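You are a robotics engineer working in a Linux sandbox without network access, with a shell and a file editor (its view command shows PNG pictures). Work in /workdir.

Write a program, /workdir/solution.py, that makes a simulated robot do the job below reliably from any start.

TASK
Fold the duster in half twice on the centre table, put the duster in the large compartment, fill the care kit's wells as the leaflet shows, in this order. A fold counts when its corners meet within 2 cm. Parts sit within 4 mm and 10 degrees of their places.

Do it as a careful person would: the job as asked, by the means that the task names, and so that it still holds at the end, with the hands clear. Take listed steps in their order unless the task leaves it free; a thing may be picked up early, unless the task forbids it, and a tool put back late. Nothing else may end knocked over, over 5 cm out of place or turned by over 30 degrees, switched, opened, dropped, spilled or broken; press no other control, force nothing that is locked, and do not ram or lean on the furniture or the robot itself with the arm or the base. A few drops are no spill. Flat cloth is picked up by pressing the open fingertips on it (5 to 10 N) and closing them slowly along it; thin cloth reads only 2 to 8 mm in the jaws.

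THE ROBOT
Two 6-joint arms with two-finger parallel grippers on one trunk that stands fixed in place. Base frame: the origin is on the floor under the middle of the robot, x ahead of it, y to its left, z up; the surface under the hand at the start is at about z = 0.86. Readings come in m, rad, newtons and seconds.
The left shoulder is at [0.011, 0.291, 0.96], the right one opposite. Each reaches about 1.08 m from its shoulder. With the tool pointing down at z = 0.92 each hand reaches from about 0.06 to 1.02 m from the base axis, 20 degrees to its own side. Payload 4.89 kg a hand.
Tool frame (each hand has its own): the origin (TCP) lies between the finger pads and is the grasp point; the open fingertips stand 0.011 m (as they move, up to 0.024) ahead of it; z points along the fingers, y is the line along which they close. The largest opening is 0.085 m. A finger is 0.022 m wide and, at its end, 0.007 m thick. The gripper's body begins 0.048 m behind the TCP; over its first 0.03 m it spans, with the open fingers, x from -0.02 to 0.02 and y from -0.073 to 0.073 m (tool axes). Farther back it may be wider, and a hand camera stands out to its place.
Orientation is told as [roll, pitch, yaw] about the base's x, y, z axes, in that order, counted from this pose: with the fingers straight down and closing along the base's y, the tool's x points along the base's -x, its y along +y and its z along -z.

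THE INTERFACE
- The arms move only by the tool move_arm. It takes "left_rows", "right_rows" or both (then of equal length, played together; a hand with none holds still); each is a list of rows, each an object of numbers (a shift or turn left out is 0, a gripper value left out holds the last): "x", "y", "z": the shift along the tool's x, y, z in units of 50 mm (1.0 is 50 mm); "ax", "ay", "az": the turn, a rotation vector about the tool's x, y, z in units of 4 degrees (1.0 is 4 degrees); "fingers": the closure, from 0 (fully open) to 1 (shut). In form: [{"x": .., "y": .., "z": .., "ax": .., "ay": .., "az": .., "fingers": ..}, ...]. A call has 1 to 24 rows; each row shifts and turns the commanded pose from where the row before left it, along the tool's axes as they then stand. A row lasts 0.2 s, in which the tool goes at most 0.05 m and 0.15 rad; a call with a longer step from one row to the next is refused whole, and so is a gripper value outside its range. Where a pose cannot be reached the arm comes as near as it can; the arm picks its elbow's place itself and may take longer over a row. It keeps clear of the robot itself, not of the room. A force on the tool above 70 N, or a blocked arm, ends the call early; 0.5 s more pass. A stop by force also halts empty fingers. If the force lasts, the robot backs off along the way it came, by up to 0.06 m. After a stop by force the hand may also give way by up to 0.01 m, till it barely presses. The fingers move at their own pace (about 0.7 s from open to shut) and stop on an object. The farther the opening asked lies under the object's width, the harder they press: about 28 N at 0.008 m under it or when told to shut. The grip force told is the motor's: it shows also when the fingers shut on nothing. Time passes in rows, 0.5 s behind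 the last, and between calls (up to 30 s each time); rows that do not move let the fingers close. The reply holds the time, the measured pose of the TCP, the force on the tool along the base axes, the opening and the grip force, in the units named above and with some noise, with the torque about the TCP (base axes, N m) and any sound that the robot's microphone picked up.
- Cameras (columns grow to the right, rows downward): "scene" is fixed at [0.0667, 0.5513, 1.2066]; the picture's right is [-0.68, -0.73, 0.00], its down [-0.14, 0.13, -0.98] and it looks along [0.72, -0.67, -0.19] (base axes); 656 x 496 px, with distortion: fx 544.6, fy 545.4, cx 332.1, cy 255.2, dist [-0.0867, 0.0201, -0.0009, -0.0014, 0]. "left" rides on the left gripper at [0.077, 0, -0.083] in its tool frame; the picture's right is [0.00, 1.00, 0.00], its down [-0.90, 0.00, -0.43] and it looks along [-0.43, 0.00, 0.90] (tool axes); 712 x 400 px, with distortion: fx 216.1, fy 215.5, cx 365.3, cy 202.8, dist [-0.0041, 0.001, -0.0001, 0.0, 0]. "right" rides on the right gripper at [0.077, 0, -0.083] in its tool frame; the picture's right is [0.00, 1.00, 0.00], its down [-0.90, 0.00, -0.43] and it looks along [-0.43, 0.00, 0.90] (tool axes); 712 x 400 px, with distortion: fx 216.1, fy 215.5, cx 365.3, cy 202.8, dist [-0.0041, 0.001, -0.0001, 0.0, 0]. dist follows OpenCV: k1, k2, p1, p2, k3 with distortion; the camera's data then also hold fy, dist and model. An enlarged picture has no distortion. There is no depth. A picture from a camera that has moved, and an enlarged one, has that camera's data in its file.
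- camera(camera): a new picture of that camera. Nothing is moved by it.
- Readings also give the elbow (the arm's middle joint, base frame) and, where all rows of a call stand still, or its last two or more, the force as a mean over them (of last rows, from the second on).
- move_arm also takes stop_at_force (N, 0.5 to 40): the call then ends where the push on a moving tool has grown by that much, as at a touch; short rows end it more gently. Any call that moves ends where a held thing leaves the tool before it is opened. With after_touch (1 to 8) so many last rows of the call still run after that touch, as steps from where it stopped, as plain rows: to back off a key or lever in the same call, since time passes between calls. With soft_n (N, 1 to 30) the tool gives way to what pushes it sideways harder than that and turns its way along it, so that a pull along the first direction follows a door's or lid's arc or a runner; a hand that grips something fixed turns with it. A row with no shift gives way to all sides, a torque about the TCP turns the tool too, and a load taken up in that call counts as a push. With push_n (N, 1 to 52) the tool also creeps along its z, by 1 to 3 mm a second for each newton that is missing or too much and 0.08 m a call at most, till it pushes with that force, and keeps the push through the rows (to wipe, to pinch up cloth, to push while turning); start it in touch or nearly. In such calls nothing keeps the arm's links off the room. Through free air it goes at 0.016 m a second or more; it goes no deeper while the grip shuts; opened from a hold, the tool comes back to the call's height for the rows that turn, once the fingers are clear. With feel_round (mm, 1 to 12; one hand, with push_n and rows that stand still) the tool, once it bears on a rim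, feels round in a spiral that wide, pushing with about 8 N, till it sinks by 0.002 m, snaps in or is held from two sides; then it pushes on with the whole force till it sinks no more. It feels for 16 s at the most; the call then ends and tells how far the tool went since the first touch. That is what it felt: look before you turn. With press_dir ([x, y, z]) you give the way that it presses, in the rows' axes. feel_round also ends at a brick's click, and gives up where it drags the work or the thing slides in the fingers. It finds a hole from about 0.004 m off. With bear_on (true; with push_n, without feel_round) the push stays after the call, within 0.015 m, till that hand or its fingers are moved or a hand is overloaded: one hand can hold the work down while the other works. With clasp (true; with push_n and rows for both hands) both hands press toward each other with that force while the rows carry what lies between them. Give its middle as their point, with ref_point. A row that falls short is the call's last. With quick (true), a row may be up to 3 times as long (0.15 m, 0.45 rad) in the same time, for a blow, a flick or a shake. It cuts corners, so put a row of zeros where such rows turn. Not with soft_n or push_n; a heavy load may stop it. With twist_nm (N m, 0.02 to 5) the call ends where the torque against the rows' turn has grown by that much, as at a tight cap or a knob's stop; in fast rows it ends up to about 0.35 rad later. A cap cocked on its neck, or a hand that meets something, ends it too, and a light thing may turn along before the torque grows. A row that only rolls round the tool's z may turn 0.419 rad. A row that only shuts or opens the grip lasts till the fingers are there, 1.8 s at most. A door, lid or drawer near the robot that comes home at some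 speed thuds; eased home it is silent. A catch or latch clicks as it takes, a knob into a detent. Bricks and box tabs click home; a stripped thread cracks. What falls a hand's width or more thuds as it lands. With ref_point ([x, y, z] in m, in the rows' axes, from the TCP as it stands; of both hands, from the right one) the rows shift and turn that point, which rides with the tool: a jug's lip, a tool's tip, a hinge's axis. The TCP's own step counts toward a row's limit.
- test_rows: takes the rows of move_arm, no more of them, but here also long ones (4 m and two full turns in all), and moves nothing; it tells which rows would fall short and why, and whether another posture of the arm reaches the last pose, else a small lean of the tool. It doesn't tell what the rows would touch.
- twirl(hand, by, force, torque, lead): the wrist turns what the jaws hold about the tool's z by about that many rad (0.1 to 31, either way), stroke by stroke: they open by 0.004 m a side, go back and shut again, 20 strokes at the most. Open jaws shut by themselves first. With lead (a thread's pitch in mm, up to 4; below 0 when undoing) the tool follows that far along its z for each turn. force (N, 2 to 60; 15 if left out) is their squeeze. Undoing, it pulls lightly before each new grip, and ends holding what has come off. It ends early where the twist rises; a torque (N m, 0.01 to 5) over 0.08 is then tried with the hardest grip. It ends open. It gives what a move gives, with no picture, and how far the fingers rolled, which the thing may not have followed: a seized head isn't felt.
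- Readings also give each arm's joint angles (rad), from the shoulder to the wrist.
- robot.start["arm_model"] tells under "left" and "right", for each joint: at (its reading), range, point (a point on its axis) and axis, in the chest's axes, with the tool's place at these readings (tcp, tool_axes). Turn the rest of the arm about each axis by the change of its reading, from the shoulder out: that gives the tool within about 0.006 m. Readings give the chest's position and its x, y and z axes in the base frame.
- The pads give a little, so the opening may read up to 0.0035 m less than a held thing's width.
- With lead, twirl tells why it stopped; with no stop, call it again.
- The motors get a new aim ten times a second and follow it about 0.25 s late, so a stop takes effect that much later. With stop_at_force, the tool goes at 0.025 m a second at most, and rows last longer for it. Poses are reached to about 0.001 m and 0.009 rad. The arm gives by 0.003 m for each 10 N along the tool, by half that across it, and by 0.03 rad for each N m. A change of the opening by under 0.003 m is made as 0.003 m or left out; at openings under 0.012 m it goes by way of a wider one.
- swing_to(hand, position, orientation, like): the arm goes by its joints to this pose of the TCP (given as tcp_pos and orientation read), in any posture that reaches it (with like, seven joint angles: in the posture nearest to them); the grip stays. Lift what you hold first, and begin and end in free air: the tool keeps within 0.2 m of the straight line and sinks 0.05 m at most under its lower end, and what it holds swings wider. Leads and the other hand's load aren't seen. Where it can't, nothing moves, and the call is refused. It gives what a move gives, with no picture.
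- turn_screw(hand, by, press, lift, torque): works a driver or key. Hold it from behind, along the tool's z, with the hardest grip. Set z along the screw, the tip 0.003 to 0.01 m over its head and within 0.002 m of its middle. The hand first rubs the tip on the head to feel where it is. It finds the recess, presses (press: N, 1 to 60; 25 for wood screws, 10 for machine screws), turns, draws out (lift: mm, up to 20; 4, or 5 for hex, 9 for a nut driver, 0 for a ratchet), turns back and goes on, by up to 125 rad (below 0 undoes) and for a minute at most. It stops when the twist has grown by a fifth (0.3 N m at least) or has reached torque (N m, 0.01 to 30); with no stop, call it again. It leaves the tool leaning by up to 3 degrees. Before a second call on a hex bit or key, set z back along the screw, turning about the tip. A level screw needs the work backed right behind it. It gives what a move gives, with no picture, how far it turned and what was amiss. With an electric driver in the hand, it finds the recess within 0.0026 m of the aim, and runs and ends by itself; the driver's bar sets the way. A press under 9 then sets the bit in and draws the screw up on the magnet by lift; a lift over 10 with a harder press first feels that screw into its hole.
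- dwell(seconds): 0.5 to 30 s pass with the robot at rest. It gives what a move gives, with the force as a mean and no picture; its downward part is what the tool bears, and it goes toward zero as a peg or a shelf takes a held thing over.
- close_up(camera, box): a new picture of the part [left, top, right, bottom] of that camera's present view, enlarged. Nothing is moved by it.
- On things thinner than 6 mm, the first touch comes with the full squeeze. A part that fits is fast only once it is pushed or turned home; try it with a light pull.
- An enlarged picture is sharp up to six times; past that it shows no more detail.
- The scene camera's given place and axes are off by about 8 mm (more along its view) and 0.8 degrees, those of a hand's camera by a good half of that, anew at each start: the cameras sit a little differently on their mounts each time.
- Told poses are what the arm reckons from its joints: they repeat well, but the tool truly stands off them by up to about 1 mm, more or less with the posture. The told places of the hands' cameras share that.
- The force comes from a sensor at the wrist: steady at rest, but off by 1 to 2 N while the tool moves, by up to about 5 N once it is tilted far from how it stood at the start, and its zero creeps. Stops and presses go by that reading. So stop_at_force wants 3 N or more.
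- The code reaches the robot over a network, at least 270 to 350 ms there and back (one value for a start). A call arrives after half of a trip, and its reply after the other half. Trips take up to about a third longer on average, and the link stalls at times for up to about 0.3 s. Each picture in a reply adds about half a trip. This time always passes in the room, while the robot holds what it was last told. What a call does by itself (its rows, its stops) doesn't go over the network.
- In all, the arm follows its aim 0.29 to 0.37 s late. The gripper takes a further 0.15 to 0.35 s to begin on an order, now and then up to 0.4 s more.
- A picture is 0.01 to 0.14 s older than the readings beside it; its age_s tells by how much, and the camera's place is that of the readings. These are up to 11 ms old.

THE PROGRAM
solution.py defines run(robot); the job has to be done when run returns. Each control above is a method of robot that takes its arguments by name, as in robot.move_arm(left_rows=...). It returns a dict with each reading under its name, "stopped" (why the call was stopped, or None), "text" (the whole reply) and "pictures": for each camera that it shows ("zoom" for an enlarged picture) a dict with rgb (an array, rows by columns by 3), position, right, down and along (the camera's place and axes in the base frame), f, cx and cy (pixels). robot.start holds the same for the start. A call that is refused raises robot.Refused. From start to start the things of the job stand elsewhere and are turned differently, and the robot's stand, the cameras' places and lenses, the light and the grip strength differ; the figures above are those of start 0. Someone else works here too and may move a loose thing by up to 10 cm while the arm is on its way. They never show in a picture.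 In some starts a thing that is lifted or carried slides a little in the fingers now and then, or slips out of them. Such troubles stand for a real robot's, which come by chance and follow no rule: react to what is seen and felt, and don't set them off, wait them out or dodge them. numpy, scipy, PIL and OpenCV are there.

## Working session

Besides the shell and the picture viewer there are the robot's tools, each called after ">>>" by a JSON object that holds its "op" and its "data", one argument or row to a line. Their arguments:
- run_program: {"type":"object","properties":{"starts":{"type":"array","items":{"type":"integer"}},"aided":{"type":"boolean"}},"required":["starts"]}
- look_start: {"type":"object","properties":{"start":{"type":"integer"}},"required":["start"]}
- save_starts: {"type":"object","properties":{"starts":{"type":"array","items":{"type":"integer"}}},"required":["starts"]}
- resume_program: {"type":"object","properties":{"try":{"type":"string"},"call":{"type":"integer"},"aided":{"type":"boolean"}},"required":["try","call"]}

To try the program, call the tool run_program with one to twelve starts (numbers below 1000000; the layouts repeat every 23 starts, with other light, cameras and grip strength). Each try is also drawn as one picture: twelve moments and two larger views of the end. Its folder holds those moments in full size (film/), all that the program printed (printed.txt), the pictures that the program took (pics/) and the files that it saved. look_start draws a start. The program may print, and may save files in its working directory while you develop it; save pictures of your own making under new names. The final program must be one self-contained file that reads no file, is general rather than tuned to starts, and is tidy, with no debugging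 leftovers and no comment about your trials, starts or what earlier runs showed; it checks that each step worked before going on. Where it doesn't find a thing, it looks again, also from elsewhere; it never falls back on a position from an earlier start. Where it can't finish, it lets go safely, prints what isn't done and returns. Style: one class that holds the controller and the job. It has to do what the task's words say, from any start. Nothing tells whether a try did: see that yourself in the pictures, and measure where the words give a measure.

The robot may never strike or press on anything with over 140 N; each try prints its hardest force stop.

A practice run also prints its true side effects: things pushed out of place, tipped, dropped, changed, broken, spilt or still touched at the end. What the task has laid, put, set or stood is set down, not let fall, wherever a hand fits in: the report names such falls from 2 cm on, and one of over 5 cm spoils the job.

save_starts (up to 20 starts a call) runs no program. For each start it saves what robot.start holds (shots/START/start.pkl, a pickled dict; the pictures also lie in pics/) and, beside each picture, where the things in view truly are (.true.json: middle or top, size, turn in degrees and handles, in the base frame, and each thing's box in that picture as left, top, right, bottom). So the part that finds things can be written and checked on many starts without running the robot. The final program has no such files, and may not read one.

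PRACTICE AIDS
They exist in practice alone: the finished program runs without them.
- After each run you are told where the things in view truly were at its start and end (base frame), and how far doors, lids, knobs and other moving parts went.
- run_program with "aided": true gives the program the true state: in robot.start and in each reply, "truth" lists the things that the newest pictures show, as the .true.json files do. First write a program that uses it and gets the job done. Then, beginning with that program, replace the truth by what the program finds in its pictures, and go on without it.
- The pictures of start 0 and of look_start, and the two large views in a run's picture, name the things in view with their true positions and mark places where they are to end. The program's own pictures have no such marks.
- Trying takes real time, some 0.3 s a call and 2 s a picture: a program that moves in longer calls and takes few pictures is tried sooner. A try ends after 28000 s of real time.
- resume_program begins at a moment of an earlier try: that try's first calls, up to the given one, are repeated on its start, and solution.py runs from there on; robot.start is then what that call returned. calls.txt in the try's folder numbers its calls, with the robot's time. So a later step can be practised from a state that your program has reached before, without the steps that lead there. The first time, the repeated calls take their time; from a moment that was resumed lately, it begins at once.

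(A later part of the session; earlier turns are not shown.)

```bash
cd /workdir; ls; wc -l src/*; cat src/40_parts.py
```

```text
base.py
cl.py
cq.py
cv.py
ds.py
e1.py
e10.py
e11.py
e12.py
e13.py
e14.py
e15.py
e16.py
e17.py
e18.py
e19.py
e2.py
e20.py
e21.py
e22.py
e23.py
e3.py
e4.py
e5.py
e6.py
e7.py
e8.py
e9.py
ed.py
f1.py
fake.py
fd.py
fin.py
final_v1.py
final_v2.py
fs.py
gp.py
lens.py
lg.py
mk.sh
mont.py
pc.py
pics
pl.py
pm.py
pm2.py
pm3.py
pm4.py
ps.py
rp.py
rs.py
runs
shots
solution.py
sq.py
src
src_v1
src_v10
src_v11
src_v2
src_v3
src_v4
src_v5
src_v6
src_v7
src_v8
src_v9
start0
state.py
sv.py
t1.py
t10.py
t11.py
t12.py
t13.py
t14.py
t15.py
t16.py
t17.py
t18.py
t19.py
t2.py
t20.py
t21.py
t22.py
t23.py
t24.py
t25.py
t26.py
t27.py
t28.py
t29.py
t3.py
t30.py
t31.py
t32.py
t33.py
t34.py
t35.py
t36.py
t37.py
t38.py
t39.py
t4.py
t5.py
t6.py
t7.py
t8.py
t9.py
tmp
tr.py
v
w1.py
w2.py
w2h.py
w3.py
w4.py
x16.py
    91 src/00_head.py
   173 src/10_util.py
   102 src/15_cloth.py
   294 src/20_motion.py
   459 src/30_camera.py
   414 src/40_parts.py
   624 src/50_duster.py
    46 src/60_job.py
    60 src/dbg.py
  2263 total
    # ---- handling the parts ----

    def grips(self, name):
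        """Ways to hold a part, cheapest first: (cost, lean from its axis, its foot and its axis in the tool frame)."""
        radius, _, body, _ = PARTS[name]["shape"][0]
        tip, length = tip_ahead(2 * radius), self.length(name)
        heights = np.arange(0.0005, length, 0.001)
        options = []
        for lean, height, beyond in itertools.product(np.radians([0, 10, 20, 30, 38, 45, 52, 64, 75, 90, 105]),
                                                      np.arange(0.01, body - 0.005, 0.004), (0.0, 0.005, 0.01)):
            for side in (1, -1) if lean else (1,):
                axis = vec(side * np.sin(lean), 0, -np.cos(lean))
                foot = vec(0, 0, tip - beyond) - height * axis
                x, _, z = (foot + heights[:, None] * axis).T
                held = heights[(np.abs(x) < 0.0105) & (z < tip) & (z > tip - 0.037) & (heights < body)]
                fouls = (np.abs(x) < 0.02 + radius) & (z - radius * np.sin(lean) < tip - np.where(heights < body, 0.04, 0.056))
                if len(held) >= 10 and not fouls.any() and (beyond == 0 or lean > 0.6):
                    cost = 0.06 * max(22 - len(held), 0) + 15 * abs(held.mean() - 0.45 * length)
                    cost += 2 * lean if lean < 0.6 else abs(lean - (0.8 if lean < 1 else 1.57))
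                    options.append((cost, lean, foot, axis))
        return sorted(options, key=lambda option: option[0])

    @staticmethod
    def holds(grip, foot, axis, spins):
        """Tool poses, one for each spin about its axis, that hold a part at the given pose in the given grip."""
        first = unit(np.cross(UP if abs(axis[2]) < 0.95 else vec(1, 0, 0), axis))
        closing = turn(np.outer(spins, axis)) @ first
        world = tool_axes(np.broadcast_to(axis, closing.shape), closing)
        axes = world @ tool_axes(grip[3], vec(0, 1, 0)).T
        return foot - axes @ grip[2], axes

    def take_as_held(self, name, part):
        """Notes how a part at a pose lies in the right hand, and points round it, and under it, to keep clear of things."""
        point, axes = self.pose("right")
        foot, axis = (part["foot"] - point) @ axes * vec(1, 0, 1), unit(part["axis"] @ axes * vec(1, 0, 1))
        self.grip = 0.0, np.arccos(-axis[2]), foot, axis
        ring = turn(np.outer(np.arange(8) * np.pi / 4, axis)) @ vec(0, 1, 0)
        points = np.vstack([foot + height * axis + 1.08 * radius * ring for radius, low, high, _ in PARTS[name]["shape"]
                            for height in np.linspace(low, high, 3)])
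        points = np.vstack([points, points[:8] - SAG * UP @ axes])
        self.load["right"] = np.column_stack([points, np.zeros(len(points))])

    def held_pose(self):
        point, axes = self.pose("right")
        return {"foot": point + axes @ self.grip[2], "axis": axes @ self.grip[3], "mark": 1.0}

    def best_hold(self, name, grip, foot, axis, spare, at_well=False):
        """The cost and the spin of the best way to stand at a part's pose, with the fingers so much wider than it."""
        spins = np.arange(36) * np.pi / 18 if abs(axis[2]) > 0.2 else vec(0, np.pi)
        points, axes = self.holds(grip, foot, axis, spins)
        opening = 2 * PARTS[name]["shape"][0][0] + spare
        lowest = points[:, 2] + (axes[:, 2] @ self.finger_balls(opening - spare)[:, :3].T).min(1)
        good = (axes[:, 2, 2] < -0.57) & (lowest > TABLE)
        for rise in (0.0, 0.045):
            good &= self.reachable("right", points + rise * UP, axes, STRETCH + 0.004 * (rise > 0))
        if not good.any():
            return np.inf, 0.0
        spins, points, axes = spins[good], points[good], axes[good]
        floor = np.min([self.clearance("right", points, axes, size, list(self.parts), False)
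                        for size in np.linspace(opening - spare, opening, 4)], 0)
        around = np.min([self.clearance("right", points + rise * UP, axes, opening, [name, *self.fixtures], False)
                         for rise in (0.0, 0.02, 0.045)], 0)
        cost = (3 * np.clip(1 - around / 0.008, 0, 1) + 0.3 * np.clip(1 - floor / 0.003, 0, 1) + 2 * np.abs(axes[:, 2, 1])
                + (0.5 if at_well else 0.2) * (1 + axes[:, 0, 0]) + 0.1 * np.abs(self.skeleton("right", points, axes)["roll"]))
        for failed in self.balked:
            cost += 1.5 * ((np.linalg.norm(points - failed[0], axis=1) < 0.008) & (np.abs(axes - failed[1]).max((1, 2)) < 0.25))
        cost[(around < 0.001) | (floor < 0.0005)] = np.inf
        return cost.min(), spins[np.argmin(cost)]

    def free_spots(self, name, origin, lying):
        """Level places away from the duster's side where a part can be put down, the nearest and roomiest first."""
        near, far, right, left = self.board
        radius = self.length(name) / 2 if lying else PARTS[name]["shape"][0][0]
        local = grid((near + 0.012, far - 0.1, right - 0.14, left - 0.12), 0.012, 0).reshape(-1, 3)
        level = ~inside(local, self.board, radius + 0.02) | inside(local, self.board, -radius - 0.008) & (not lying)
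        spots = placed(self.bench, local[level & (local[:, 0] > near + radius)])
        spots = spots[~inside(in_frame(self.case, spots), CASE_AREA, radius + 0.012)]
        spots[:, 2] = self.support(spots)
        room = np.minimum(self.distance(spots + 0.015 * UP, [name, *self.fixtures]) - radius, 0.05)
        cost = np.linalg.norm(spots - origin, axis=1) - 12 * room
        chosen = []
        for index in np.argsort(cost):
            if room[index] > 0.02 and all(np.linalg.norm(spots[index] - other) > 0.05 for other in chosen):
                chosen.append(spots[index])
        return chosen[:5]

    def plan_move(self, name, to_well):
        """How to take a part nearer to its well: straight in, else stood up, else laid with its top toward the robot; or None."""
        radius = PARTS[name]["shape"][0][0]
        part = self.held_pose() if self.grip else self.parts[name]
        toward = -heading(self.bench[2])
        beds = [spot + radius * UP - toward * self.length(name) / 2 for spot in self.free_spots(name, part["foot"], True)]
        for at_well, least, most, feet, axis in ((True, 0.0, 0.6, [self.well(name)] if to_well else [], UP),
                                                 (False, 0.0, 1.0, self.free_spots(name, part["foot"], False), UP),
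                                                 (False, 0.6, 2.5, beds, toward)):
            best = {"cost": np.inf}
            for grip in [self.grip] if self.grip else self.grips(name):
                if feet and grip[0] < best["cost"] and least <= grip[1] < most:
                    taking, spin = ((0.0, 0.0) if self.grip
                                    else self.best_hold(name, grip, part["foot"], part["axis"], TAKING_ROOM))
                    for rank, foot in enumerate(feet if grip[0] + taking < best["cost"] else ()):
                        putting, end_spin = self.best_hold(name, grip, foot, axis, LEAVING_ROOM, at_well)
                        cost = grip[0] + taking + putting + 0.2 * rank
                        if cost < best["cost"]:
                            best = {"cost": cost, "grip": grip, "spin": spin, "at_well": at_well,
                                    "foot": foot, "axis": axis, "end_spin": end_spin}
            if best["cost"] < np.inf:
                return best
        return None

    def hold_pose(self, grip, part, spin):
        points, axes = self.holds(grip, part["foot"], part["axis"], [spin])
        return points[0], axes[0]

    def hover(self, pose, opening):
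        """The lowest pose straight above the given one that is well clear of everything."""
        points = pose[0] + np.outer(np.arange(0.015, 0.16, 0.005), UP)
        axes = np.broadcast_to(pose[1], (len(points), 3, 3))
        free = self.clearance("right", points, axes, opening) > 0.013
        if self.load["right"] is None:
            free &= self.clearance("right", points, axes, 0.01) > 0.013
        lowest = 0 if free.all() else min(len(free) - np.argmin(free[::-1]), len(free) - 1)
        return self.within_reach("right", points[lowest], pose[1])

    def seen_again(self, name, view):
        """A resting part's pose fitted anew in one view."""
        return self.fit_part(name, [view], self.parts[name]["foot"], self.parts[name]["axis"], freedom(self.parts[name]["axis"]))

    def all_in_place(self, view, target):
        """Whether the loose parts round the target are still where they were last seen, as far as a view shows."""
        for name, known in self.parts.items():
            near = np.linalg.norm(self.middle(name) - self.middle(target)) < 0.16
            if near and name not in self.seated | {target} and known["mark"] > 0:
                part = self.seen_again(name, view)
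                if part["visible"] > 0.7 and part["mark"] < 0.8 * LIKELY:
                    log("moved?", name, part["mark"], part["visible"], self.err(name, known))
                    return False
        return True

    def make_room(self, name):
        """Moves a lying part whose sides the fingers cannot get at: by its ends if the jaws span them, else by rolling."""
        foot, axis, length = self.parts[name]["foot"], self.parts[name]["axis"], self.length(name)
        radius, _, body, _ = PARTS[name]["shape"][0]
        if abs(axis[2]) > 0.5:
            raise Trouble("the " + name + " is hemmed in")
        line = foot + np.outer([0, 0.5, 1], length * axis) + 0.006 * UP
        aside = max((way * unit(np.cross(axis, UP)) for way in (-1, 1)),
                    key=lambda aside: self.distance(line + 0.025 * aside, [name]).min())
        spanned = length + TAKING_ROOM <= FULL_OPENING + 0.001
        opening = min(length + TAKING_ROOM, FULL_OPENING) * spanned
        tip = foot + (length / 2 * axis + 0.004 * aside - 0.002 * UP if spanned
                      else body / 2 * axis - 0.007 * aside + (radius - 0.005) * UP)
        leant = np.concatenate([self.leanings(tool_axes(-UP, way * axis), 0.6)[0] for way in (-1, 1)])
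        points = tip - tip_ahead(opening) * leant[..., 2]
        good = self.clearance("right", points, leant, opening, [name, "case", "board", "table"]) > 0.002
        good &= self.reachable("right", points, leant) & self.reachable("right", points + 0.04 * (aside + UP), leant)
        if not good.any():
            raise Trouble("the " + name + " is hemmed in")
        cost = leant[:, 2, 2] - 3 * np.abs(leant[..., 1] @ axis) + 0.01 * np.abs(self.skeleton("right", points, leant)["roll"])
        point, axes = (options[good][np.argmin(cost[good])] for options in (points, leant))
        log("ROOM", name, spanned, aside, axes[:, 2])
        self.travel({"right": (point + 0.04 * UP, axes)}, opening)
        self.move([{"right": (point, axes)}], 0.005, stop_at_force=3)
        if spanned:
            self.stay(["right"], 4, np.linspace(length + 0.006, length - 0.009, 4))
            self.move([{"right": (point + by, axes)} for by in (0.016 * UP, 0.016 * UP + 0.04 * aside)], 0.006)
            self.shift(["right"], -0.02 * UP, step=0.003, stop_at_force=3)
            self.stay(["right"], 4, np.linspace(length, opening, 4))
        else:
            self.shift(["right"], 0.034 * aside, step=0.003, push_n=3)
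        self.shift(["right"], 0.04 * UP, step=0.01)

    def approach(self, name, to_well):
        """Brings the hand over a part, confirms by sight where it is, and returns the plan for moving it."""
        doubted = None
        for _ in range(4):
            if self.parts.get(name, {"mark": 0})["mark"] == 0:
                self.survey()
                if name in self.seated:
                    return None
                if self.parts.get(name, {"mark": 0})["mark"] == 0:
                    raise Trouble("the " + name + " was not found")
            plan, before = self.plan_move(name, to_well), self.parts[name]
            confirmed = doubted is not None and np.linalg.norm(doubted - before["foot"]) < 0.005
            if plan is None:
                log("noway", name, confirmed, self.err(name, before))
                if confirmed:
                    self.make_room(name)
                doubted, before["mark"] = before["foot"], 0.0
                continue
            self.travel({"right": self.hover(self.hold_pose(plan["grip"], before, plan["spin"]), FULL_OPENING)}, FULL_OPENING)
            undisturbed = doubted is not None or self.all_in_place(self.picture("right"), name)
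            part = self.seen_again(name, self.close_up("right", self.middle(name) + (self.length(name) / 2 + 0.015) * CORNERS))
            moved = np.linalg.norm(part["foot"] - before["foot"])
            log("approach", name, plan["at_well"], plan["cost"], "lean", plan["grip"][1], undisturbed, part["mark"], moved, self.err(name, part))
            if undisturbed and part["mark"] > (LIKELY if moved < 0.004 else SURE):
                self.parts[name] = part
                if moved < 0.004:
                    return plan
            elif confirmed:
                return plan
            else:
                doubted, before["mark"] = before["foot"], 0.0
        raise Trouble("the " + name + " could not be seen clearly")

    def gripping(self, name):
        return abs(self.width("right") - 2 * PARTS[name]["shape"][0][0] + 0.001) < 0.0045

    def steer(self, offset, goal):
        """Shifts the right hand sideways till the readings put a point of the tool frame over the goal."""
        for _ in range(3):
            point, axes = self.pose("right")
            miss = at_height(goal - point - axes @ offset, 0)
            if np.linalg.norm(miss) < 0.0003:
                break
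            self.shift(["right"], miss)

    def take(self, name, plan):
        """Grips a resting part as planned. A pose in which that fails is kept in mind, to be shunned."""
        point, axes = self.hold_pose(plan["grip"], self.parts[name], plan["spin"])
        self.balked.append((point, axes))
        width = 2 * PARTS[name]["shape"][0][0]
        self.move([{"right": (self.hover((point, axes), width + TAKING_ROOM)[0], axes)}], opening=width + TAKING_ROOM)
        stop = self.move([{"right": (point, axes)}], 0.006, stop_at_force=6)
        if stop and np.linalg.norm(self.pose("right")[0] - point) > 0.004:
            raise Trouble("the fingers met something above the " + name)
        self.steer(plan["grip"][2], self.parts[name]["foot"])
        self.stay(["right"], 3, np.linspace(width + 0.006, width - 0.01, 3))
        self.call("dwell", seconds=0.5)
        if not self.gripping(name):
            raise Trouble("the " + name + " is not in the fingers")
        self.balked.pop()
        self.take_as_held(name, self.parts.pop(name))

    def skimming(self, ways):
        """Row poses through waypoints, each as low as is clear of things, and how far the held part is over the ground."""
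        points, axes = self.trace([{"right": pose} for pose in ways], CARRY_STEP, 0.09)["right"]
        points, axes = np.vstack([self.aim["right"][0], points]), np.concatenate([[self.aim["right"][1]], axes])
        points[:, 2] = 0
        centres, radii = self.balls("right", points, axes, self.width("right"))
        rungs = np.arange(1.09, 0.875, -0.005)
        free = np.array([(self.distance(centres + rung * UP) - radii).min(-1) > 0.007 for rung in rungs])
        lowest = rungs[np.maximum(np.argmin(free, 0) - 1, 0)]
        rows = np.arange(len(points))
        points[:, 2] = np.max(lowest - 0.01 * np.maximum(np.abs(rows[:, None] - rows) - 1, 0), 1)
        bottom = points[:, 2] + (axes[:, 2] @ self.load["right"][:, :3].T).min(1)
        return points, axes, bottom - self.support(points)

    def slippage(self, name):
        """How far the held part is seen to have slid down in the fingers."""
        view, held, drops = self.picture("right"), self.held_pose(), np.arange(0, 0.045, 0.0015)
        feet, axes = held["foot"] - np.outer(drops, UP), np.tile(held["axis"], (len(drops), 1))
        marks = self.evidence(name, [view], [view["free"]], feet, axes, 0.002)[0]
        log("slippage", name, drops[np.argmax(marks - 0.06 * (drops > SAG))] * 1000, marks[drops < SAG].max(), marks[drops > SAG].max(), self.err(name, held))
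        return drops[np.argmax(marks - 0.06 * (drops > SAG))]

    def carry(self, name, goal):
        """Takes the held part to a pose gently and low, and as far as can be over the case, whose walls would stop a roll.

        If the part slides in the fingers, the hand goes on that much higher, so as not to drag it into things.
        """
        middle = self.grip[2] + self.grip[3] * self.length(name) / 2
        near, far, right, left = widened(CASE_AREA, -0.045)

        def over_case(pose, aside):
            local = np.clip(in_frame(self.case, pose[0] + pose[1] @ middle) + vec(0, aside, 0), (near, right, 0), (far, left, 2))
            return placed(self.case, local) - pose[1] @ middle, pose[1]

        best = np.inf, None
        for ways in [[over_case(self.aim["right"], aside), over_case(goal, 0), goal] for aside in (0, -0.07, 0.07)] + [[goal]]:
            points, axes, fall = self.skimming(ways)
            exposed = ~inside(in_frame(self.case, points + axes @ middle), CASE_AREA, -0.015)
            turning = np.linalg.norm(np.gradient(axes @ self.grip[3], axis=0), axis=1) > 0.02
            risk = np.sum((fall + 0.02) * (1 + exposed * (2 + 3 * turning)))
            if risk < best[0] and self.reachable("right", points, axes, STRETCH + 0.008).all():
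                best = risk, (points, axes)
        if best[1] is None:
            return self.travel({"right": goal}, step=CARRY_STEP)
        (points, axes), sag = best[1], 0.0
        stop = self.move([{"right": (points[0], axes[0])}], CARRY_STEP)
        for first in range(1, len(points), 4):
            while not stop and (more := self.slippage(name) - sag) > SAG:
                stop, sag = self.shift(["right"], more * UP, step=0.01), sag + more
            stop = stop or self.play({"right": (points[first:first + 4] + sag * UP, axes[first:first + 4])})
        stop = stop or self.move([{"right": (goal[0] + sag * UP, goal[1])}], CARRY_STEP)
        if stop:
            raise Trouble("the arm was stopped: " + stop)

    def track_case(self, view):
        """Measures the case anew from close by, so that the arm's own small errors drop out; tells whether it could."""
        case, fit = self.fit_case([view], self.case, reaches=(0.004, 0.002, 0.001), play=0.004)
        log("sight", fit, (placed(case, vec(0, -0.1, 0)) - placed(self.case, vec(0, -0.1, 0)))[:2] * 1000)
        if fit > 0.45:
            self.set_case(case)
        return fit > 0.45

    def case_was_moved(self):
        """Whether the right hand, from where it is, sees the case elsewhere than it was thought; takes the new pose if so."""
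        view = self.picture("right")
        fit = self.fit_case([view], self.case, play=0.004)[1]
        log("watch", fit)
        if fit > 0.6:
            return False
        case, better = self.fit_case([view], self.spot_case(view)[1], reaches=(0.008, 0.005, 0.002, 0.001))
        log("regain", better, case - self.case)
        moved = better > max(fit + 0.1, 0.45) and 0.004 < np.linalg.norm((case - self.case) * vec(1, 1, 0.15)) < 0.15
        if moved:
            self.set_case(case)
        return moved

    def lower(self, goal):
        """Lowers the held part till it touches; returns how far above its goal its foot should then be."""
        down = self.held_pose()["foot"][2] - goal[2] + 0.008
        self.shift(["right"], -down * UP, step=0.004, stop_at_force=4)
        log("lower", (self.held_pose()["foot"] - goal) * 1000, vec(*self.state["right_contact_force"]))
        return self.held_pose()["foot"][2] - goal[2]

    def set_down(self, plan):
        """Brings the held part down on its goal, feeling for the well if it meets the rim; returns how far it stays short."""
        goal = plan["foot"]
        point, axes = self.hold_pose(self.grip, plan, plan["end_spin"])
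        self.move([{"right": (at_height(point, self.aim["right"][0][2]), axes)}], CARRY_STEP)
        over = goal[2] + (0.023 if plan["at_well"] else 0.01)
        if self.shift(["right"], min(over - self.held_pose()["foot"][2], 0) * UP, step=0.005, stop_at_force=4):
            return self.held_pose()["foot"][2] - goal[2]
        self.steer(self.grip[2], goal)
        short = self.lower(goal)
        if plan["at_well"] and 0.008 < short < PLATE - CASE_FLOOR + 0.006:
            self.stay(["right"], 3, push_n=5, feel_round=4, press_dir=(-UP @ self.aim["right"][1]).tolist())
            log("feel", (self.held_pose()["foot"] - goal) * 1000)
            if self.held_pose()["foot"][2] < goal[2] + short - 0.0015:
                short = self.lower(goal)
        return short

    def put(self, name, plan):
        """Carries the held part to its goal. One that has slid in the fingers is stood on a free spot, to be taken anew."""
        sighted = True
        for _ in range(3):
            self.carry(name, self.hover(self.hold_pose(self.grip, plan, plan["end_spin"]), self.width("right")))
            if self.gripping(name) and plan["at_well"]:
                view = self.close_up("right", plan["foot"] + vec(-0.01, 0, 0.015) + vec(0.06, 0.08, 0) * CORNERS)
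                sighted = self.track_case(view)
                plan["foot"] = self.well(name)
                log("inhand", name, self.err(name, self.held_pose()))
            short = self.set_down(plan) if self.gripping(name) and (sighted or not plan["at_well"]) else np.inf
            if not self.gripping(name):
                break
            if short < (0.008 if plan["at_well"] else 0.04):
                self.let_go(name, {"foot": plan["foot"], "axis": plan["axis"], "mark": float(sighted)})
                return plan["at_well"]
            if short < np.inf:
                held = self.held_pose()
                self.take_as_held(name, {**held, "foot": at_height(held["foot"], min(held["foot"][2], PLATE))})
                self.shift(["right"], 0.02 * UP, step=0.01)
            log("REGRIP", name, short)
            sighted = sighted or self.case_was_moved()
            plan = self.plan_move(name, sighted and short == np.inf)
            if plan is None:
                break
        raise Trouble("the " + name + " could not be put down")

    def let_go(self, name, part):
        opening = 2 * PARTS[name]["shape"][0][0] + LEAVING_ROOM
        self.stay(["right"], 4, np.minimum(opening, np.linspace(opening - 0.006, opening + 0.003, 4)))
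        self.grip = self.load["right"] = None
        self.parts[name] = part
        point, axes = self.aim["right"]
        self.move([{"right": (point + 0.015 * UP, axes)}, {"right": self.hover((point, axes), FULL_OPENING)}], 0.012)

    def check_seat(self, name):
        """Looks whether the part just let go stands in its well."""
        self.stay(["right"], 3, FULL_OPENING)
        view = self.close_up("right", self.middle(name) + vec(0.06, 0.08, 0.04) * CORNERS)
        self.seated.add(name)
        self.track_case(view)
        if not self.sits(name, [view]):
            self.survey()

    def move_part(self, name, to_well):
        """One move of a part toward its well; tells whether it went as planned."""
        try:
            plan = self.approach(name, to_well)
            if plan:
                self.take(name, plan)
                if self.put(name, plan):
                    self.check_seat(name)
            return True
        except Trouble as trouble:
            log("TROUBLE", trouble)
            self.let_all_go()
            self.survey()
            return False

    def shift_neighbour(self, name):
        """Stands the nearest loose part that may be in a part's way somewhere else."""
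        gaps = {other: np.linalg.norm(self.middle(other) - self.middle(name)) for other in self.parts
                if name in self.parts and other not in self.seated | {name}}
        if min(gaps.values(), default=np.inf) < 0.075:
            self.move_part(min(gaps, key=gaps.get), False)

    def fill_wells(self):
        """Seats the parts in the leaflet's order, and goes over them again as long as a last look finds one amiss."""
        patience = dict.fromkeys(PARTS, 14)
        self.survey()
        for _ in range(3):
            for name in PARTS:
                while name not in self.seated and patience[name] > 0:
                    done = self.move_part(name, True)
                    patience[name] -= 1 if done else 3
                    if not done and patience[name] < 9:
                        self.shift_neighbour(name)
            self.survey()
            if all(name in self.seated or patience[name] <= 0 for name in PARTS):
                break
```

```bash
cd /workdir; diff src_v11/40_parts.py src/40_parts.py; cat t39.py; cat rp.py; cat fin.py; cat mk.sh
```

```text
248a249,256
>     def slippage(self, name):
>         """How far the held part is seen to have slid down in the fingers."""
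>         view, held, drops = self.picture("right"), self.held_pose(), np.arange(0, 0.045, 0.0015)
>         feet, axes = held["foot"] - np.outer(drops, UP), np.tile(held["axis"], (len(drops), 1))
>         marks = self.evidence(name, [view], [view["free"]], feet, axes, 0.002)[0]
>         log("slippage", name, drops[np.argmax(marks - 0.06 * (drops > SAG))] * 1000, marks[drops < SAG].max(), marks[drops > SAG].max(), self.err(name, held))
>         return drops[np.argmax(marks - 0.06 * (drops > SAG))]
> 
250c258,261
<         """Takes the held part to a pose gently and low, and as far as can be over the case, whose walls would stop a roll."""
---
>         """Takes the held part to a pose gently and low, and as far as can be over the case, whose walls would stop a roll.
> 
>         If the part slides in the fingers, the hand goes on that much higher, so as not to drag it into things.
>         """
268,269c279,285
<         stop = (self.move([{"right": (best[1][0][0], best[1][1][0])}], CARRY_STEP) or self.play({"right": best[1]})
<                 or self.move([{"right": goal}], CARRY_STEP))
---
>         (points, axes), sag = best[1], 0.0
>         stop = self.move([{"right": (points[0], axes[0])}], CARRY_STEP)
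>         for first in range(1, len(points), 4):
>             while not stop and (more := self.slippage(name) - sag) > SAG:
>                 stop, sag = self.shift(["right"], more * UP, step=0.01), sag + more
>             stop = stop or self.play({"right": (points[first:first + 4] + sag * UP, axes[first:first + 4])})
>         stop = stop or self.move([{"right": (goal[0] + sag * UP, goal[1])}], CARRY_STEP)
import glob,sys,ast,re,collections
n=0;fp=collections.Counter();tot=collections.Counter()
for f in sorted(glob.glob('/workdir/runs/%s*/log.txt'%sys.argv[1])):
    run=f.split('/')[-2][9:];last=''
    for l in open(f):
        w=l.split()
        if len(w)<2:continue
        if w[1]=='approach':last=l[l.index('lean'):][:10]
        if w[1]=='slippage':
            m=re.match(r'\s*(\d+) slippage (.*?) ([\d.]+) ([\d.]+) ([\d.]+) err (\[.*\]|\?)(.*)',l);t,name,d,a,b,e,rest=m.groups();tot[name]+=1
            z=ast.literal_eval(e)[2] if e!='?' else 0
            if float(d)>5 or z>5:print(run,t,name,last,'est',d,a,b,'true',e,rest)
        if w[1] in('REGRIP','TROUBLE','BROKEN') or w[1]=='STOP':print('    ',run,l[:110].rstrip())
print(tot)
# replay of dumped views
import sys,time,pickle,glob
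sys.path.insert(0,'/workdir')
def log(*a):pass
exec(''.join(open(f).read() for f in sorted(glob.glob('/workdir/src/[0-8]*.py'))))
from ds import mont
import fake
TN=dict(zip(PARTS,['fret oil bottle','polish bottle','guitar slide','dusting brush','lube stick','bridge pin tube','wax pot','pick tin']))
CareKitJob.err=CareKitJob.note=CareKitJob.cloth_err=lambda *a:''
def recs(run):
    f=open('/workdir/runs/%s/views.pkl'%run,'rb')
    while True:
        try:yield pickle.load(f)
        except (EOFError,pickle.UnpicklingError):return
_F=fake.Fake(0)
def load(r):
    j=CareKitJob(_F);j.__dict__.update(pickle.loads(pickle.dumps(r['job'])));j.state=dict(r['state']);v=dict(r['view']);v['rgb']=cv2.imdecode(v.pop('png'),1)
    return j,j.developed(v)
def tr(r,name):
    return next((t for t in r['truth'] or [] if t['name']==TN.get(name,name)),None)
def draw(j,n,v,p,im,col=(255,0,255)):
    for c,pts,pix,nn,sh in j.outlines(n,v,p['foot'][None],p['axis'][None],16):
        for q,w in zip(pix[0],sh[0]):
            if w>0 and np.abs(q).max()<2000:cv2.circle(im,tuple(np.round(q).astype(int).tolist()),2,col,-1)
    return im
def text(im,s):cv2.putText(im,s,(4,20),0,0.7,(255,255,0),2);return im

def paint(j,d,truth=None,hold=None):
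    c=d['cells'];im=np.clip(d['colours']*170,0,255).astype(np.uint8).copy();o=c[0,0];R=turn(j.bench[2]*UP)
    px=lambda p:tuple(np.round(((vec(*p)-o)@R)[1::-1]*1000).astype(int).tolist())
    for p in d['border'][::3]:cv2.circle(im,px(p),0,(0,0,255),-1)
    for k in d['corners']:
        cv2.circle(im,px(k['point']),4,(0,0,0),1);cv2.putText(im,'%d'%(k['mark']*100),np.add(px(k['point']),(5,-5)).tolist(),0,0.55,(0,0,0),2)
    for i,p in enumerate(truth or []):cv2.drawMarker(im,px(p),(0,160,0),0,12,2)
    if hold is not None:cv2.line(im,px(hold['points'][0]),px(hold['points'][1]),(255,0,255) if hold['inward'] is None else (0,120,255),2)
    return im
# builds the final solution.py from src without the logging
import glob,re,ast,sys
s=''.join(open(f).read() for f in sorted(glob.glob('/workdir/src/[0-8]*.py')))
s=''.join(l for l in s.splitlines(True) if not re.match(r'\s*(log|self\.note)\(',l))
s=s.replace(', "mask": mask, "colours": colours, "cells": cells}','}').replace('except Trouble as trouble:','except Trouble:')
s=s.replace('\n\nclass CareKitJob','\n\n\nclass CareKitJob').replace('\n\n\n\nclass','\n\n\nclass')
s=re.sub(r'(?<!\n)\n(    # ---- )',r'\n\n\1',s)
s=re.sub(r'(?<!\n)\n(def |class )',r'\n\n\n\1',s)
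s=re.sub(r'(?<!\n)\n\n(def |class )',r'\n\n\n\1',s)
open(sys.argv[1] if sys.argv[1:] else '/workdir/solution.py','w').write(s)
T=ast.parse(s);names=[n.id for n in ast.walk(T) if isinstance(n,ast.Name) and isinstance(n.ctx,ast.Load)]+[n.attr for n in ast.walk(T) if isinstance(n,ast.Attribute) and isinstance(n.ctx,ast.Load)]
for n in ast.walk(T):
    if isinstance(n,ast.FunctionDef):
        if n.name not in names and n.name not in('run','__init__'):print('unused def',n.name)
        loads={m.id for m in ast.walk(n) if isinstance(m,ast.Name) and isinstance(m.ctx,ast.Load)}
        for m in ast.walk(n):
            if isinstance(m,ast.Name) and isinstance(m.ctx,ast.Store) and m.id not in loads and m.id!='_':print('unused local',n.name,m.id)
            if isinstance(m,ast.arg) and m.arg not in loads and m.arg!='self':print('unused arg',n.name,m.arg)
for n in T.body:
    if isinstance(n,ast.Assign):
        for m in ast.walk(n):
            if isinstance(m,ast.Name) and isinstance(m.ctx,ast.Store) and m.id not in names:print('unused const',m.id)
defs={n.name for n in ast.walk(T) if isinstance(n,ast.FunctionDef)}|{n.attr for n in ast.walk(T) if isinstance(n,ast.Attribute) and isinstance(n.ctx,ast.Store)}
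print('undefined self.:',{n.attr for n in ast.walk(T) if isinstance(n,ast.Attribute) and isinstance(n.value,ast.Name) and n.value.id=='self'}-defs)
print('attrs never read:',{n.attr for n in ast.walk(T) if isinstance(n,ast.Attribute) and isinstance(n.ctx,ast.Store)}-set(names))
L=s.splitlines();print(len(L),'lines; longest',max(map(len,L)),'over 130:',sum(len(l)>130 for l in L),'over 120:',sum(len(l)>120 for l in L),re.findall(r'\b(?:log|truth|open)\(',s.replace('np.log(','')))
#!/bin/bash
cd /workdir; cat src/[0-8]*.py src/dbg.py "$@" > /workdir/solution.py
```

```bash
cd /workdir; cp final_v2.py solution.py; sed -n 1,91p src/00_head.py; grep -n "def evidence" -A32 src/30_camera.py; grep -n "def outlines" -A40 src/30_camera.py
```

```text
"""Fold the duster twice, stow it in the care kit and fill the kit's wells."""
import contextlib
import itertools

import cv2
import numpy as np
from scipy import ndimage
from scipy.optimize import least_squares
from scipy.spatial.transform import Rotation

HANDS = ("right", "left")
UP = np.array([0.0, 0.0, 1.0])
TOOL_DOWN = np.diag([-1.0, 1.0, -1.0])
CORNERS = np.array(list(itertools.product((-1.0, 1.0), repeat=3)))

# Arms and grippers (m).
SIDE = {"right": 1.0, "left": -1.0}
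SHOULDER = {"right": np.array([0.06, -0.42, 0.96]), "left": np.array([0.06, 0.42, 0.96])}
UPPER_ARM, FOREARM, WRIST_ASIDE, WRIST_LINK, WRIST_TO_TCP = 0.425, 0.392, 0.134, 0.1, 0.242
STRETCH = 0.803
FULL_OPENING, EMPTY = 0.085, 0.0007
CAMERA_MOUNT = np.array([0.077, 0.0, -0.083])
CAMERA_AXES = np.array([[0.0, -0.903, -0.43], [1.0, 0.0, 0.0], [0.0, -0.43, 0.903]])
CLEAR_SIGHT = np.array([-0.15, 0.0, 0.989])

# Heights (m), and rectangles (near, far, right, left) measured from the middle of the case.
TABLE, BOARD, CASE_FLOOR, PLATE, RIM = 0.86, 0.87, 0.875, 0.89, 0.896
BOARD_SIZE = np.array([0.296, 0.444])
CASE_AREA = (-0.105, 0.105, -0.165, 0.165)
PLATE_AREA = (-0.1, 0.1, -0.16, -0.048)
COMPARTMENT_AREA = (-0.1, 0.1, -0.042, 0.16)
UNSEEN = np.array([1.0, 0.0, TABLE]), np.eye(3), np.array([0.5, 1.0, 0.11])

# The leaflet's parts in its order: the well's place in the case, the cylinders (radius, from, to, colour)
# that make up the part, and whether a lid's seam marks its top.
PARTS = {
    "fret oil": {"well": (0.072, -0.132), "seam": False,
                 "shape": [(0.013, 0.0, 0.054, "yellow"), (0.0088, 0.064, 0.082, "black")]},
    "polish": {"well": (0.072, -0.076), "seam": False,
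               "shape": [(0.017, 0.0, 0.07, "blue"), (0.0088, 0.08, 0.1, "black")]},
    "slide": {"well": (0.024, -0.132), "seam": False, "shape": [(0.012, 0.0, 0.058, "brass")]},
    "brush": {"well": (0.024, -0.076), "seam": False,
              "shape": [(0.0105, 0.0, 0.046, "green"), (0.0113, 0.046, 0.0715, "bristle")]},
    "lube stick": {"well": (-0.024, -0.132), "seam": True, "shape": [(0.009, 0.0, 0.046, "black")]},
    "pin tube": {"well": (-0.024, -0.076), "seam": True, "shape": [(0.011, 0.0, 0.05, "purple")]},
    "wax pot": {"well": (-0.072, -0.132), "seam": True, "shape": [(0.015, 0.0, 0.036, "white")]},
    "pick tin": {"well": (-0.072, -0.076), "seam": True, "shape": [(0.018, 0.0, 0.034, "red")]},
}
WELL_PLAY = 0.0008
CARRY_STEP = 0.016
SEAM = 0.8
SURE, LIKELY = 0.45, 0.22
TAKING_ROOM, LEAVING_ROOM, SAG = 0.014, 0.007, 0.005

# The duster's side, and where it is pinched: how far beside a corner, how far within the hem and from what opening.
DUSTER = 0.293
BESIDE, WITHIN, PINCH_OPENING = 0.016, 0.013, 0.038
PINCH_GAP = 0.03

# To be clamped, a side juts over the table's edge and keeps a margin from the board; the fingers take it inset from its ends.
OVERHANG, MARGIN, INSET = 0.02, 0.045, 0.014
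CLAMP_OPENING, CLAMP_LEAN = 0.062, 0.93

# The most that a dog-ear may cut off a corner to be smoothed, and the slit and the stroke of the jaws that do it.
DOG_EAR, SLIT, STROKE = 0.022, 0.003, 0.075

# How far cloth lags behind sliding fingers, how much farther than it jutted out a hem lands, what a crease adds
# to a folded duster's size, by how much that size may be off, and its thickness.
SLIDE_LAG, LANDING, SPRING, MISFIT, LINING = 0.003, 0.0085, 0.006, 0.015, 0.011

# How far a corner may be from square as seen from afar and from close by, the most that the jaws read on one layer,
# and how many rounds of looking and handling the duster is given.
ROUGH_FLAW, FINE_FLAW, ONE_LAYER, ROUNDS = 0.0085, 0.0074, 0.00225, 48

# The fingertips' way (ahead, up, lean) to lay the folded duster in the compartment, from the middle of its floor.
STOW_PATH = (-0.06, 0.185, 0.0), (-0.085, 0.145, 0.0), (-0.005, 0.07, 0.3), (0.035, 0.028, 0.6), (0.047, 0.012, 0.6)

# Ranges of hue (degrees), saturation and brightness, with the grey board as white, and the step in tone
# to be expected at a thing's edge; the most telling colours first.
COLOURS = {
    "blue": ((200, 245), (0.25, 2), (0.1, 9), 0.35),
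    "purple": ((255, 305), (0.2, 2), (0.1, 9), 0.35),
    "red": ((-15, 13), (0.35, 2), (0.2, 9), 0.35),
    "green": ((75, 165), (0.15, 2), (0.1, 9), 0.35),
    "yellow": ((40, 66), (0.42, 2), (0.4, 9), 0.3),
    "brass": ((29, 54), (0.52, 2), (-1, 9), 0.35),
    "bristle": ((10, 44), (0.12, 0.55), (-1, 0.78), 0.5),
    "black": ((-99, 999), (-1, 0.42), (-1, 0.7), 0.7),
    "white": ((-99, 999), (-1, 0.22), (0.8, 9), 0.2),
}

250:    def evidence(self, name, views, masks, foot, axis, gap):
251-        """For arrays of poses: how well the visible outline shows the part's colour against another, and how much is visible."""
252-        total = seen = 0.0
253-        for view, mask in zip(views, masks):
254-            span = (gap * pixels_per_metre(view, foot + axis * self.length(name) / 2))[:, None, None]
255-            for index, (colour, _, pixels, normals, share) in enumerate(self.outlines(name, view, foot, axis)):
256-                within, without = pixels - span * normals, pixels + span * normals
257-                step = np.linalg.norm(sample(view["tones"], within) - sample(view["tones"], without), axis=-1)
258-                share = (0.4 if index and colour == "black" else 1.0) * share * sample(mask, within)
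259-                tint = sample(likeness(view, colour), within)
260-                total += np.sum(share * tint * np.minimum(step / COLOURS[colour][3], 1), -1)
261-                seen += share.sum(-1)
262-        return total / np.maximum(seen, min(0.3 + 0.3 * len(views), 1.2)), seen
263-
264-    def fit_part(self, name, views, foot, axis, play, masks=None):
265-        """Moves a part's rough pose within its play (shifts, turns) till its outline lies on edges; marks it from 0 to 1.
266-
267-        Each picture may shift a little as well, as the arm's readings are not exact.
268-        """
269-        masks = masks or [self.unhidden(view, name) for view in views]
270-        half = self.length(name) / 2
271-        start = foot + half * axis
272-        scales = [pixels_per_metre(view, start) for view in views]
273-        values = np.zeros(5 + 2 * len(views))
274-
275-        def posed(values):
276-            shifted = [{**view, "centre": view["centre"] + 0.0007 * scale * shift}
277-                       for view, scale, shift in zip(views, scales, values[5:].reshape(-1, 2))]
278-            return start + values[:3] @ play[0], turn(values[3:5] @ play[1]), shifted
279-
280-        def gaps(values):
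281-            centre, turned, shifted = posed(values)
282-            return np.concatenate([np.sum((project(shifted[index], centre + local @ turned.T) - edges) * normals, -1)
242:    def outlines(self, name, view, foot, axis, count=8):
243-        """The colour and the outline of each of a part's cylinders; what is sunk into the plate has no share."""
244-        shape = PARTS[name]["shape"]
245-        for index, cylinder in enumerate(shape):
246-            points, pixels, normals, share = outline(view, foot, axis, cylinder, count, *shape[index + 1:])
247-            sunk = (points[..., 2] < PLATE - 0.002) & inside(in_frame(self.case, foot), PLATE_AREA)[:, None]
248-            yield cylinder[3], points, pixels, normals, share * ~sunk
249-
250-    def evidence(self, name, views, masks, foot, axis, gap):
251-        """For arrays of poses: how well the visible outline shows the part's colour against another, and how much is visible."""
252-        total = seen = 0.0
253-        for view, mask in zip(views, masks):
254-            span = (gap * pixels_per_metre(view, foot + axis * self.length(name) / 2))[:, None, None]
255-            for index, (colour, _, pixels, normals, share) in enumerate(self.outlines(name, view, foot, axis)):
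256-                within, without = pixels - span * normals, pixels + span * normals
257-                step = np.linalg.norm(sample(view["tones"], within) - sample(view["tones"], without), axis=-1)
258-                share = (0.4 if index and colour == "black" else 1.0) * share * sample(mask, within)
259-                tint = sample(likeness(view, colour), within)
260-                total += np.sum(share * tint * np.minimum(step / COLOURS[colour][3], 1), -1)
261-                seen += share.sum(-1)
262-        return total / np.maximum(seen, min(0.3 + 0.3 * len(views), 1.2)), seen
263-
264-    def fit_part(self, name, views, foot, axis, play, masks=None):
265-        """Moves a part's rough pose within its play (shifts, turns) till its outline lies on edges; marks it from 0 to 1.
266-
267-        Each picture may shift a little as well, as the arm's readings are not exact.
268-        """
269-        masks = masks or [self.unhidden(view, name) for view in views]
270-        half = self.length(name) / 2
271-        start = foot + half * axis
272-        scales = [pixels_per_metre(view, start) for view in views]
273-        values = np.zeros(5 + 2 * len(views))
274-
275-        def posed(values):
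276-            shifted = [{**view, "centre": view["centre"] + 0.0007 * scale * shift}
277-                       for view, scale, shift in zip(views, scales, values[5:].reshape(-1, 2))]
278-            return start + values[:3] @ play[0], turn(values[3:5] @ play[1]), shifted
279-
280-        def gaps(values):
281-            centre, turned, shifted = posed(values)
282-            return np.concatenate([np.sum((project(shifted[index], centre + local @ turned.T) - edges) * normals, -1)
```

```bash
cd /workdir; python3 t39.py 046 | grep -E "oil|polish" | cut -c1-150; cat src/dbg.py; cat e23.py; ls runs | tail -30
```

```text
1012 106 polish lean 0.785 est 22.5 0.121 0.209 true [0.6, 0.3, -0.9]  tilt 0/0
1012 111 polish lean 0.785 est 28.5 0.103 0.164 true [1.0, 0.1, 0.1]  tilt 0/0
1012 112 polish lean 0.785 est 27.0 0.107 0.178 true [1.1, 0.3, -0.2]  tilt 0/0
1041 283 polish lean 0.0 T est 4.5 0.303 0.289 true [0.5, 0.4, 5.7]  tilt 0/0
74 193 fret oil lean 0.0 T est 16.5 0.075 0.145 true [1.8, 0.1, 15.4]  tilt 0/0
74 195 fret oil lean 0.0 T est 15.0 0.108 0.183 true [2.5, 0.2, 15.7]  tilt 0/0
74 320 polish lean 0.0 T est 16.5 0.204 0.31 true [1.1, 0.6, 16.9]  tilt 0/0
74 322 polish lean 0.0 T est 16.5 0.212 0.318 true [1.6, -0.3, 17.2]  tilt 0/0
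74 324 polish lean 0.0 T est 16.5 0.199 0.479 true [1.0, 0.3, 17.1]  tilt 0/0
74 326 polish lean 0.0 T est 16.5 0.214 0.323 true [1.6, 0.1, 17.4]  tilt 0/0
74 329 polish lean 0.0 T est 16.5 0.187 0.301 true [1.1, -0.1, 17.0]  tilt 0/0
74 331 polish lean 0.0 T est 16.5 0.142 0.338 true [0.7, 0.7, 16.3]  tilt 0/0
     74  362 REGRIP polish 0.017
74 364 polish lean 0.0 T est 16.5 0.182 0.351 true [0.7, -0.2, 14.2]  tilt 3/1
74 366 polish lean 0.0 T est 15.0 0.187 0.3 true [-0.1, 0.7, 14.9]  tilt 3/1
74 368 polish lean 0.0 T est 15.0 0.125 0.216 true [0.8, 0.3, 14.4]  tilt 3/0
74 370 polish lean 0.0 T est 13.5 0.208 0.335 true [0.2, 0.7, 14.1]  tilt 3/0
Counter({'polish': 123, 'lube stick': 76, 'slide': 74, 'fret oil': 70, 'wax pot': 61, 'pin tube': 50, 'pick tin': 43, 'brush': 42})

import pickle, time, sys
_log = open('log.txt', 'w');_job=[];_dump=open('views.pkl','wb');LIMIT=[900]
def log(*a):
    _log.write('%4.0f '%(_job[0].state['time_s'] if _job else 0)+' '.join(str(np.round(x, 3 if np.abs(x).max()<1.5 else 1).tolist()) if isinstance(x, (np.ndarray, np.floating, float)) else str(x).replace('\n',' ')[:150] for x in a) + '\n'); _log.flush()
def thing(s, name):
    for t in s.state.get('truth', []):
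        if t['name'] == name: s.__dict__.setdefault('_seen', {})[name] = t
    return s.__dict__.get('_seen', {}).get(name)
TN=dict(zip(PARTS,['fret oil bottle','polish bottle','guitar slide','dusting brush','lube stick','bridge pin tube','wax pot','pick tin']))
def _err(s,name,part):
    t=[t for t in s.state.get('truth', []) if t['name']==TN[name]]
    if not t:return 'err ?'
    return 'err %s tilt %s/%.0f'%(np.round((part['foot']+part['axis']*s.length(name)/2-t[0]['centre'])*1000,1).tolist(),t[0]['tilt'],np.degrees(np.arccos(np.clip(part['axis'][2],-1,1))))
CareKitJob.err=_err
_init=CareKitJob.__init__
def _i(s,r):_init(s,r);_job.append(s)
CareKitJob.__init__=_i
_call=CareKitJob.call
def _c(s,control,**k):
    if s.state['time_s']-s.robot.start['time_s']>LIMIT[0]:raise RuntimeError('time limit')
    r=_call(s,control,**k)
    if 'out of reach' in r['text'] or (r['stopped'] and 'stop_at_force' not in k):
        log('STOP',r['stopped'],[l[:140] for l in r['text'].split('\n') if 'reach' in l][:1],[(round(float(a['stretch'][0]),3),round(float(a['roll'][0]),2)) for a in (s.skeleton(h,*(x[None] for x in s.pose(h))) for h in HANDS)])
    return r
CareKitJob.call=_c
_view=CareKitJob.view_of;_n=[0]
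def _v(s,hand,picture):
    v=_view(s,hand,picture);f=sys._getframe(2);by=[]
    while f and len(by)<3:by.append(f.f_code.co_name);f=f.f_back
    d={k:v[k] for k in('hand','told','focal','centre','dist','tool','opening')};d['png']=cv2.imencode('.png',np.ascontiguousarray(v['rgb']),[cv2.IMWRITE_PNG_COMPRESSION,1])[1]
    pickle.dump(dict(view=d,by=by,t=s.state['time_s'],truth=s.state.get('truth'),job={k:x for k,x in s.__dict__.items() if k not in('robot','state','_seen') and not callable(x)},state={k:x for k,x in s.state.items() if k not in('pictures','truth','text')}),_dump);_dump.flush()
    return v
CareKitJob.view_of=_v

def _note(s,tag):
    d=thing(s,'duster');o=0
    f=lambda P:' '.join('(%d,%d,%d)'%tuple(np.round(s.off_corner(vec(*p))*1000)) for p in P)
    log(tag,d['lies_open'],f(d['own_corners']),'| tips',f(s.tips()),'w',vec(s.width('right'),s.width('left'))*1000+1e-3,'%d/%d'%tuple(s.state[h+'_grip_force'] for h in HANDS))
CareKitJob.note=_note
def _cerr(s,pts):
    C=np.array(thing(s,'duster')['own_corners'])[:,:2];D=np.linalg.norm(pts[:,None,:2]-C,axis=-1)
    return ' '.join('c%d:%d'%(d.argmin(),d.min()*1000) for d in D)+' span %d'%(np.linalg.norm(pts[1]-pts[0])*1000)
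CareKitJob.cloth_err=_cerr

def _crerr(s,pts):
    C=np.array(thing(s,'duster')['own_corners'])[:,:2];n=np.cross(UP,unit(pts[1]-pts[0]))[:2]
    return 'side '+str(np.round((C-pts[0,:2])@n*1000).astype(int).tolist())+' span %d'%(np.linalg.norm(pts[1]-pts[0])*1000)
CareKitJob.crease_err=_crerr
def _serr(s,ends):
    C=np.array(thing(s,'duster')['own_corners']);o=[]
    for e in ends:o.append(np.round((C[np.linalg.norm((C-e)[:,:2],axis=1)<.03]-at_height(e,TABLE))*1000).astype(int).tolist())
    return 'true-seen '+str(o).replace(' ','')
CareKitJob.side_err=_serr
def guarded(f):
    def run(robot):
        import traceback
        try:f(robot)
        except Exception:_log.write(traceback.format_exc()[-700:]);_log.flush()
    return run
@guarded
def run(robot):
    s=CareKitJob(robot);LIMIT[0]=1100;s.fold_and_stow=lambda:None
    _c=s.call;s._seen={}
    def call(control,**k):
        r=_c(control,**k)
        for t in r.get('truth') or []:s._seen[t['name']]=t
        return r
    s.call=call
    global print
    print=log
    s.work();log('FINISHED',len(s.seated))
037_start122
037_start123
037_start124
038_start119
039_start119
040_start119
041_start119
042_start119
043_start119
044_start2010
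044_start2011
044_start2012
044_start2013
044_start2014
044_start2015
044_start2016
044_start2017
044_start2018
044_start2019
044_start2020
044_start2021
045_start2018
046_start1012
046_start1025
046_start1041
046_start2018
046_start54
046_start64
046_start66
046_start74
```

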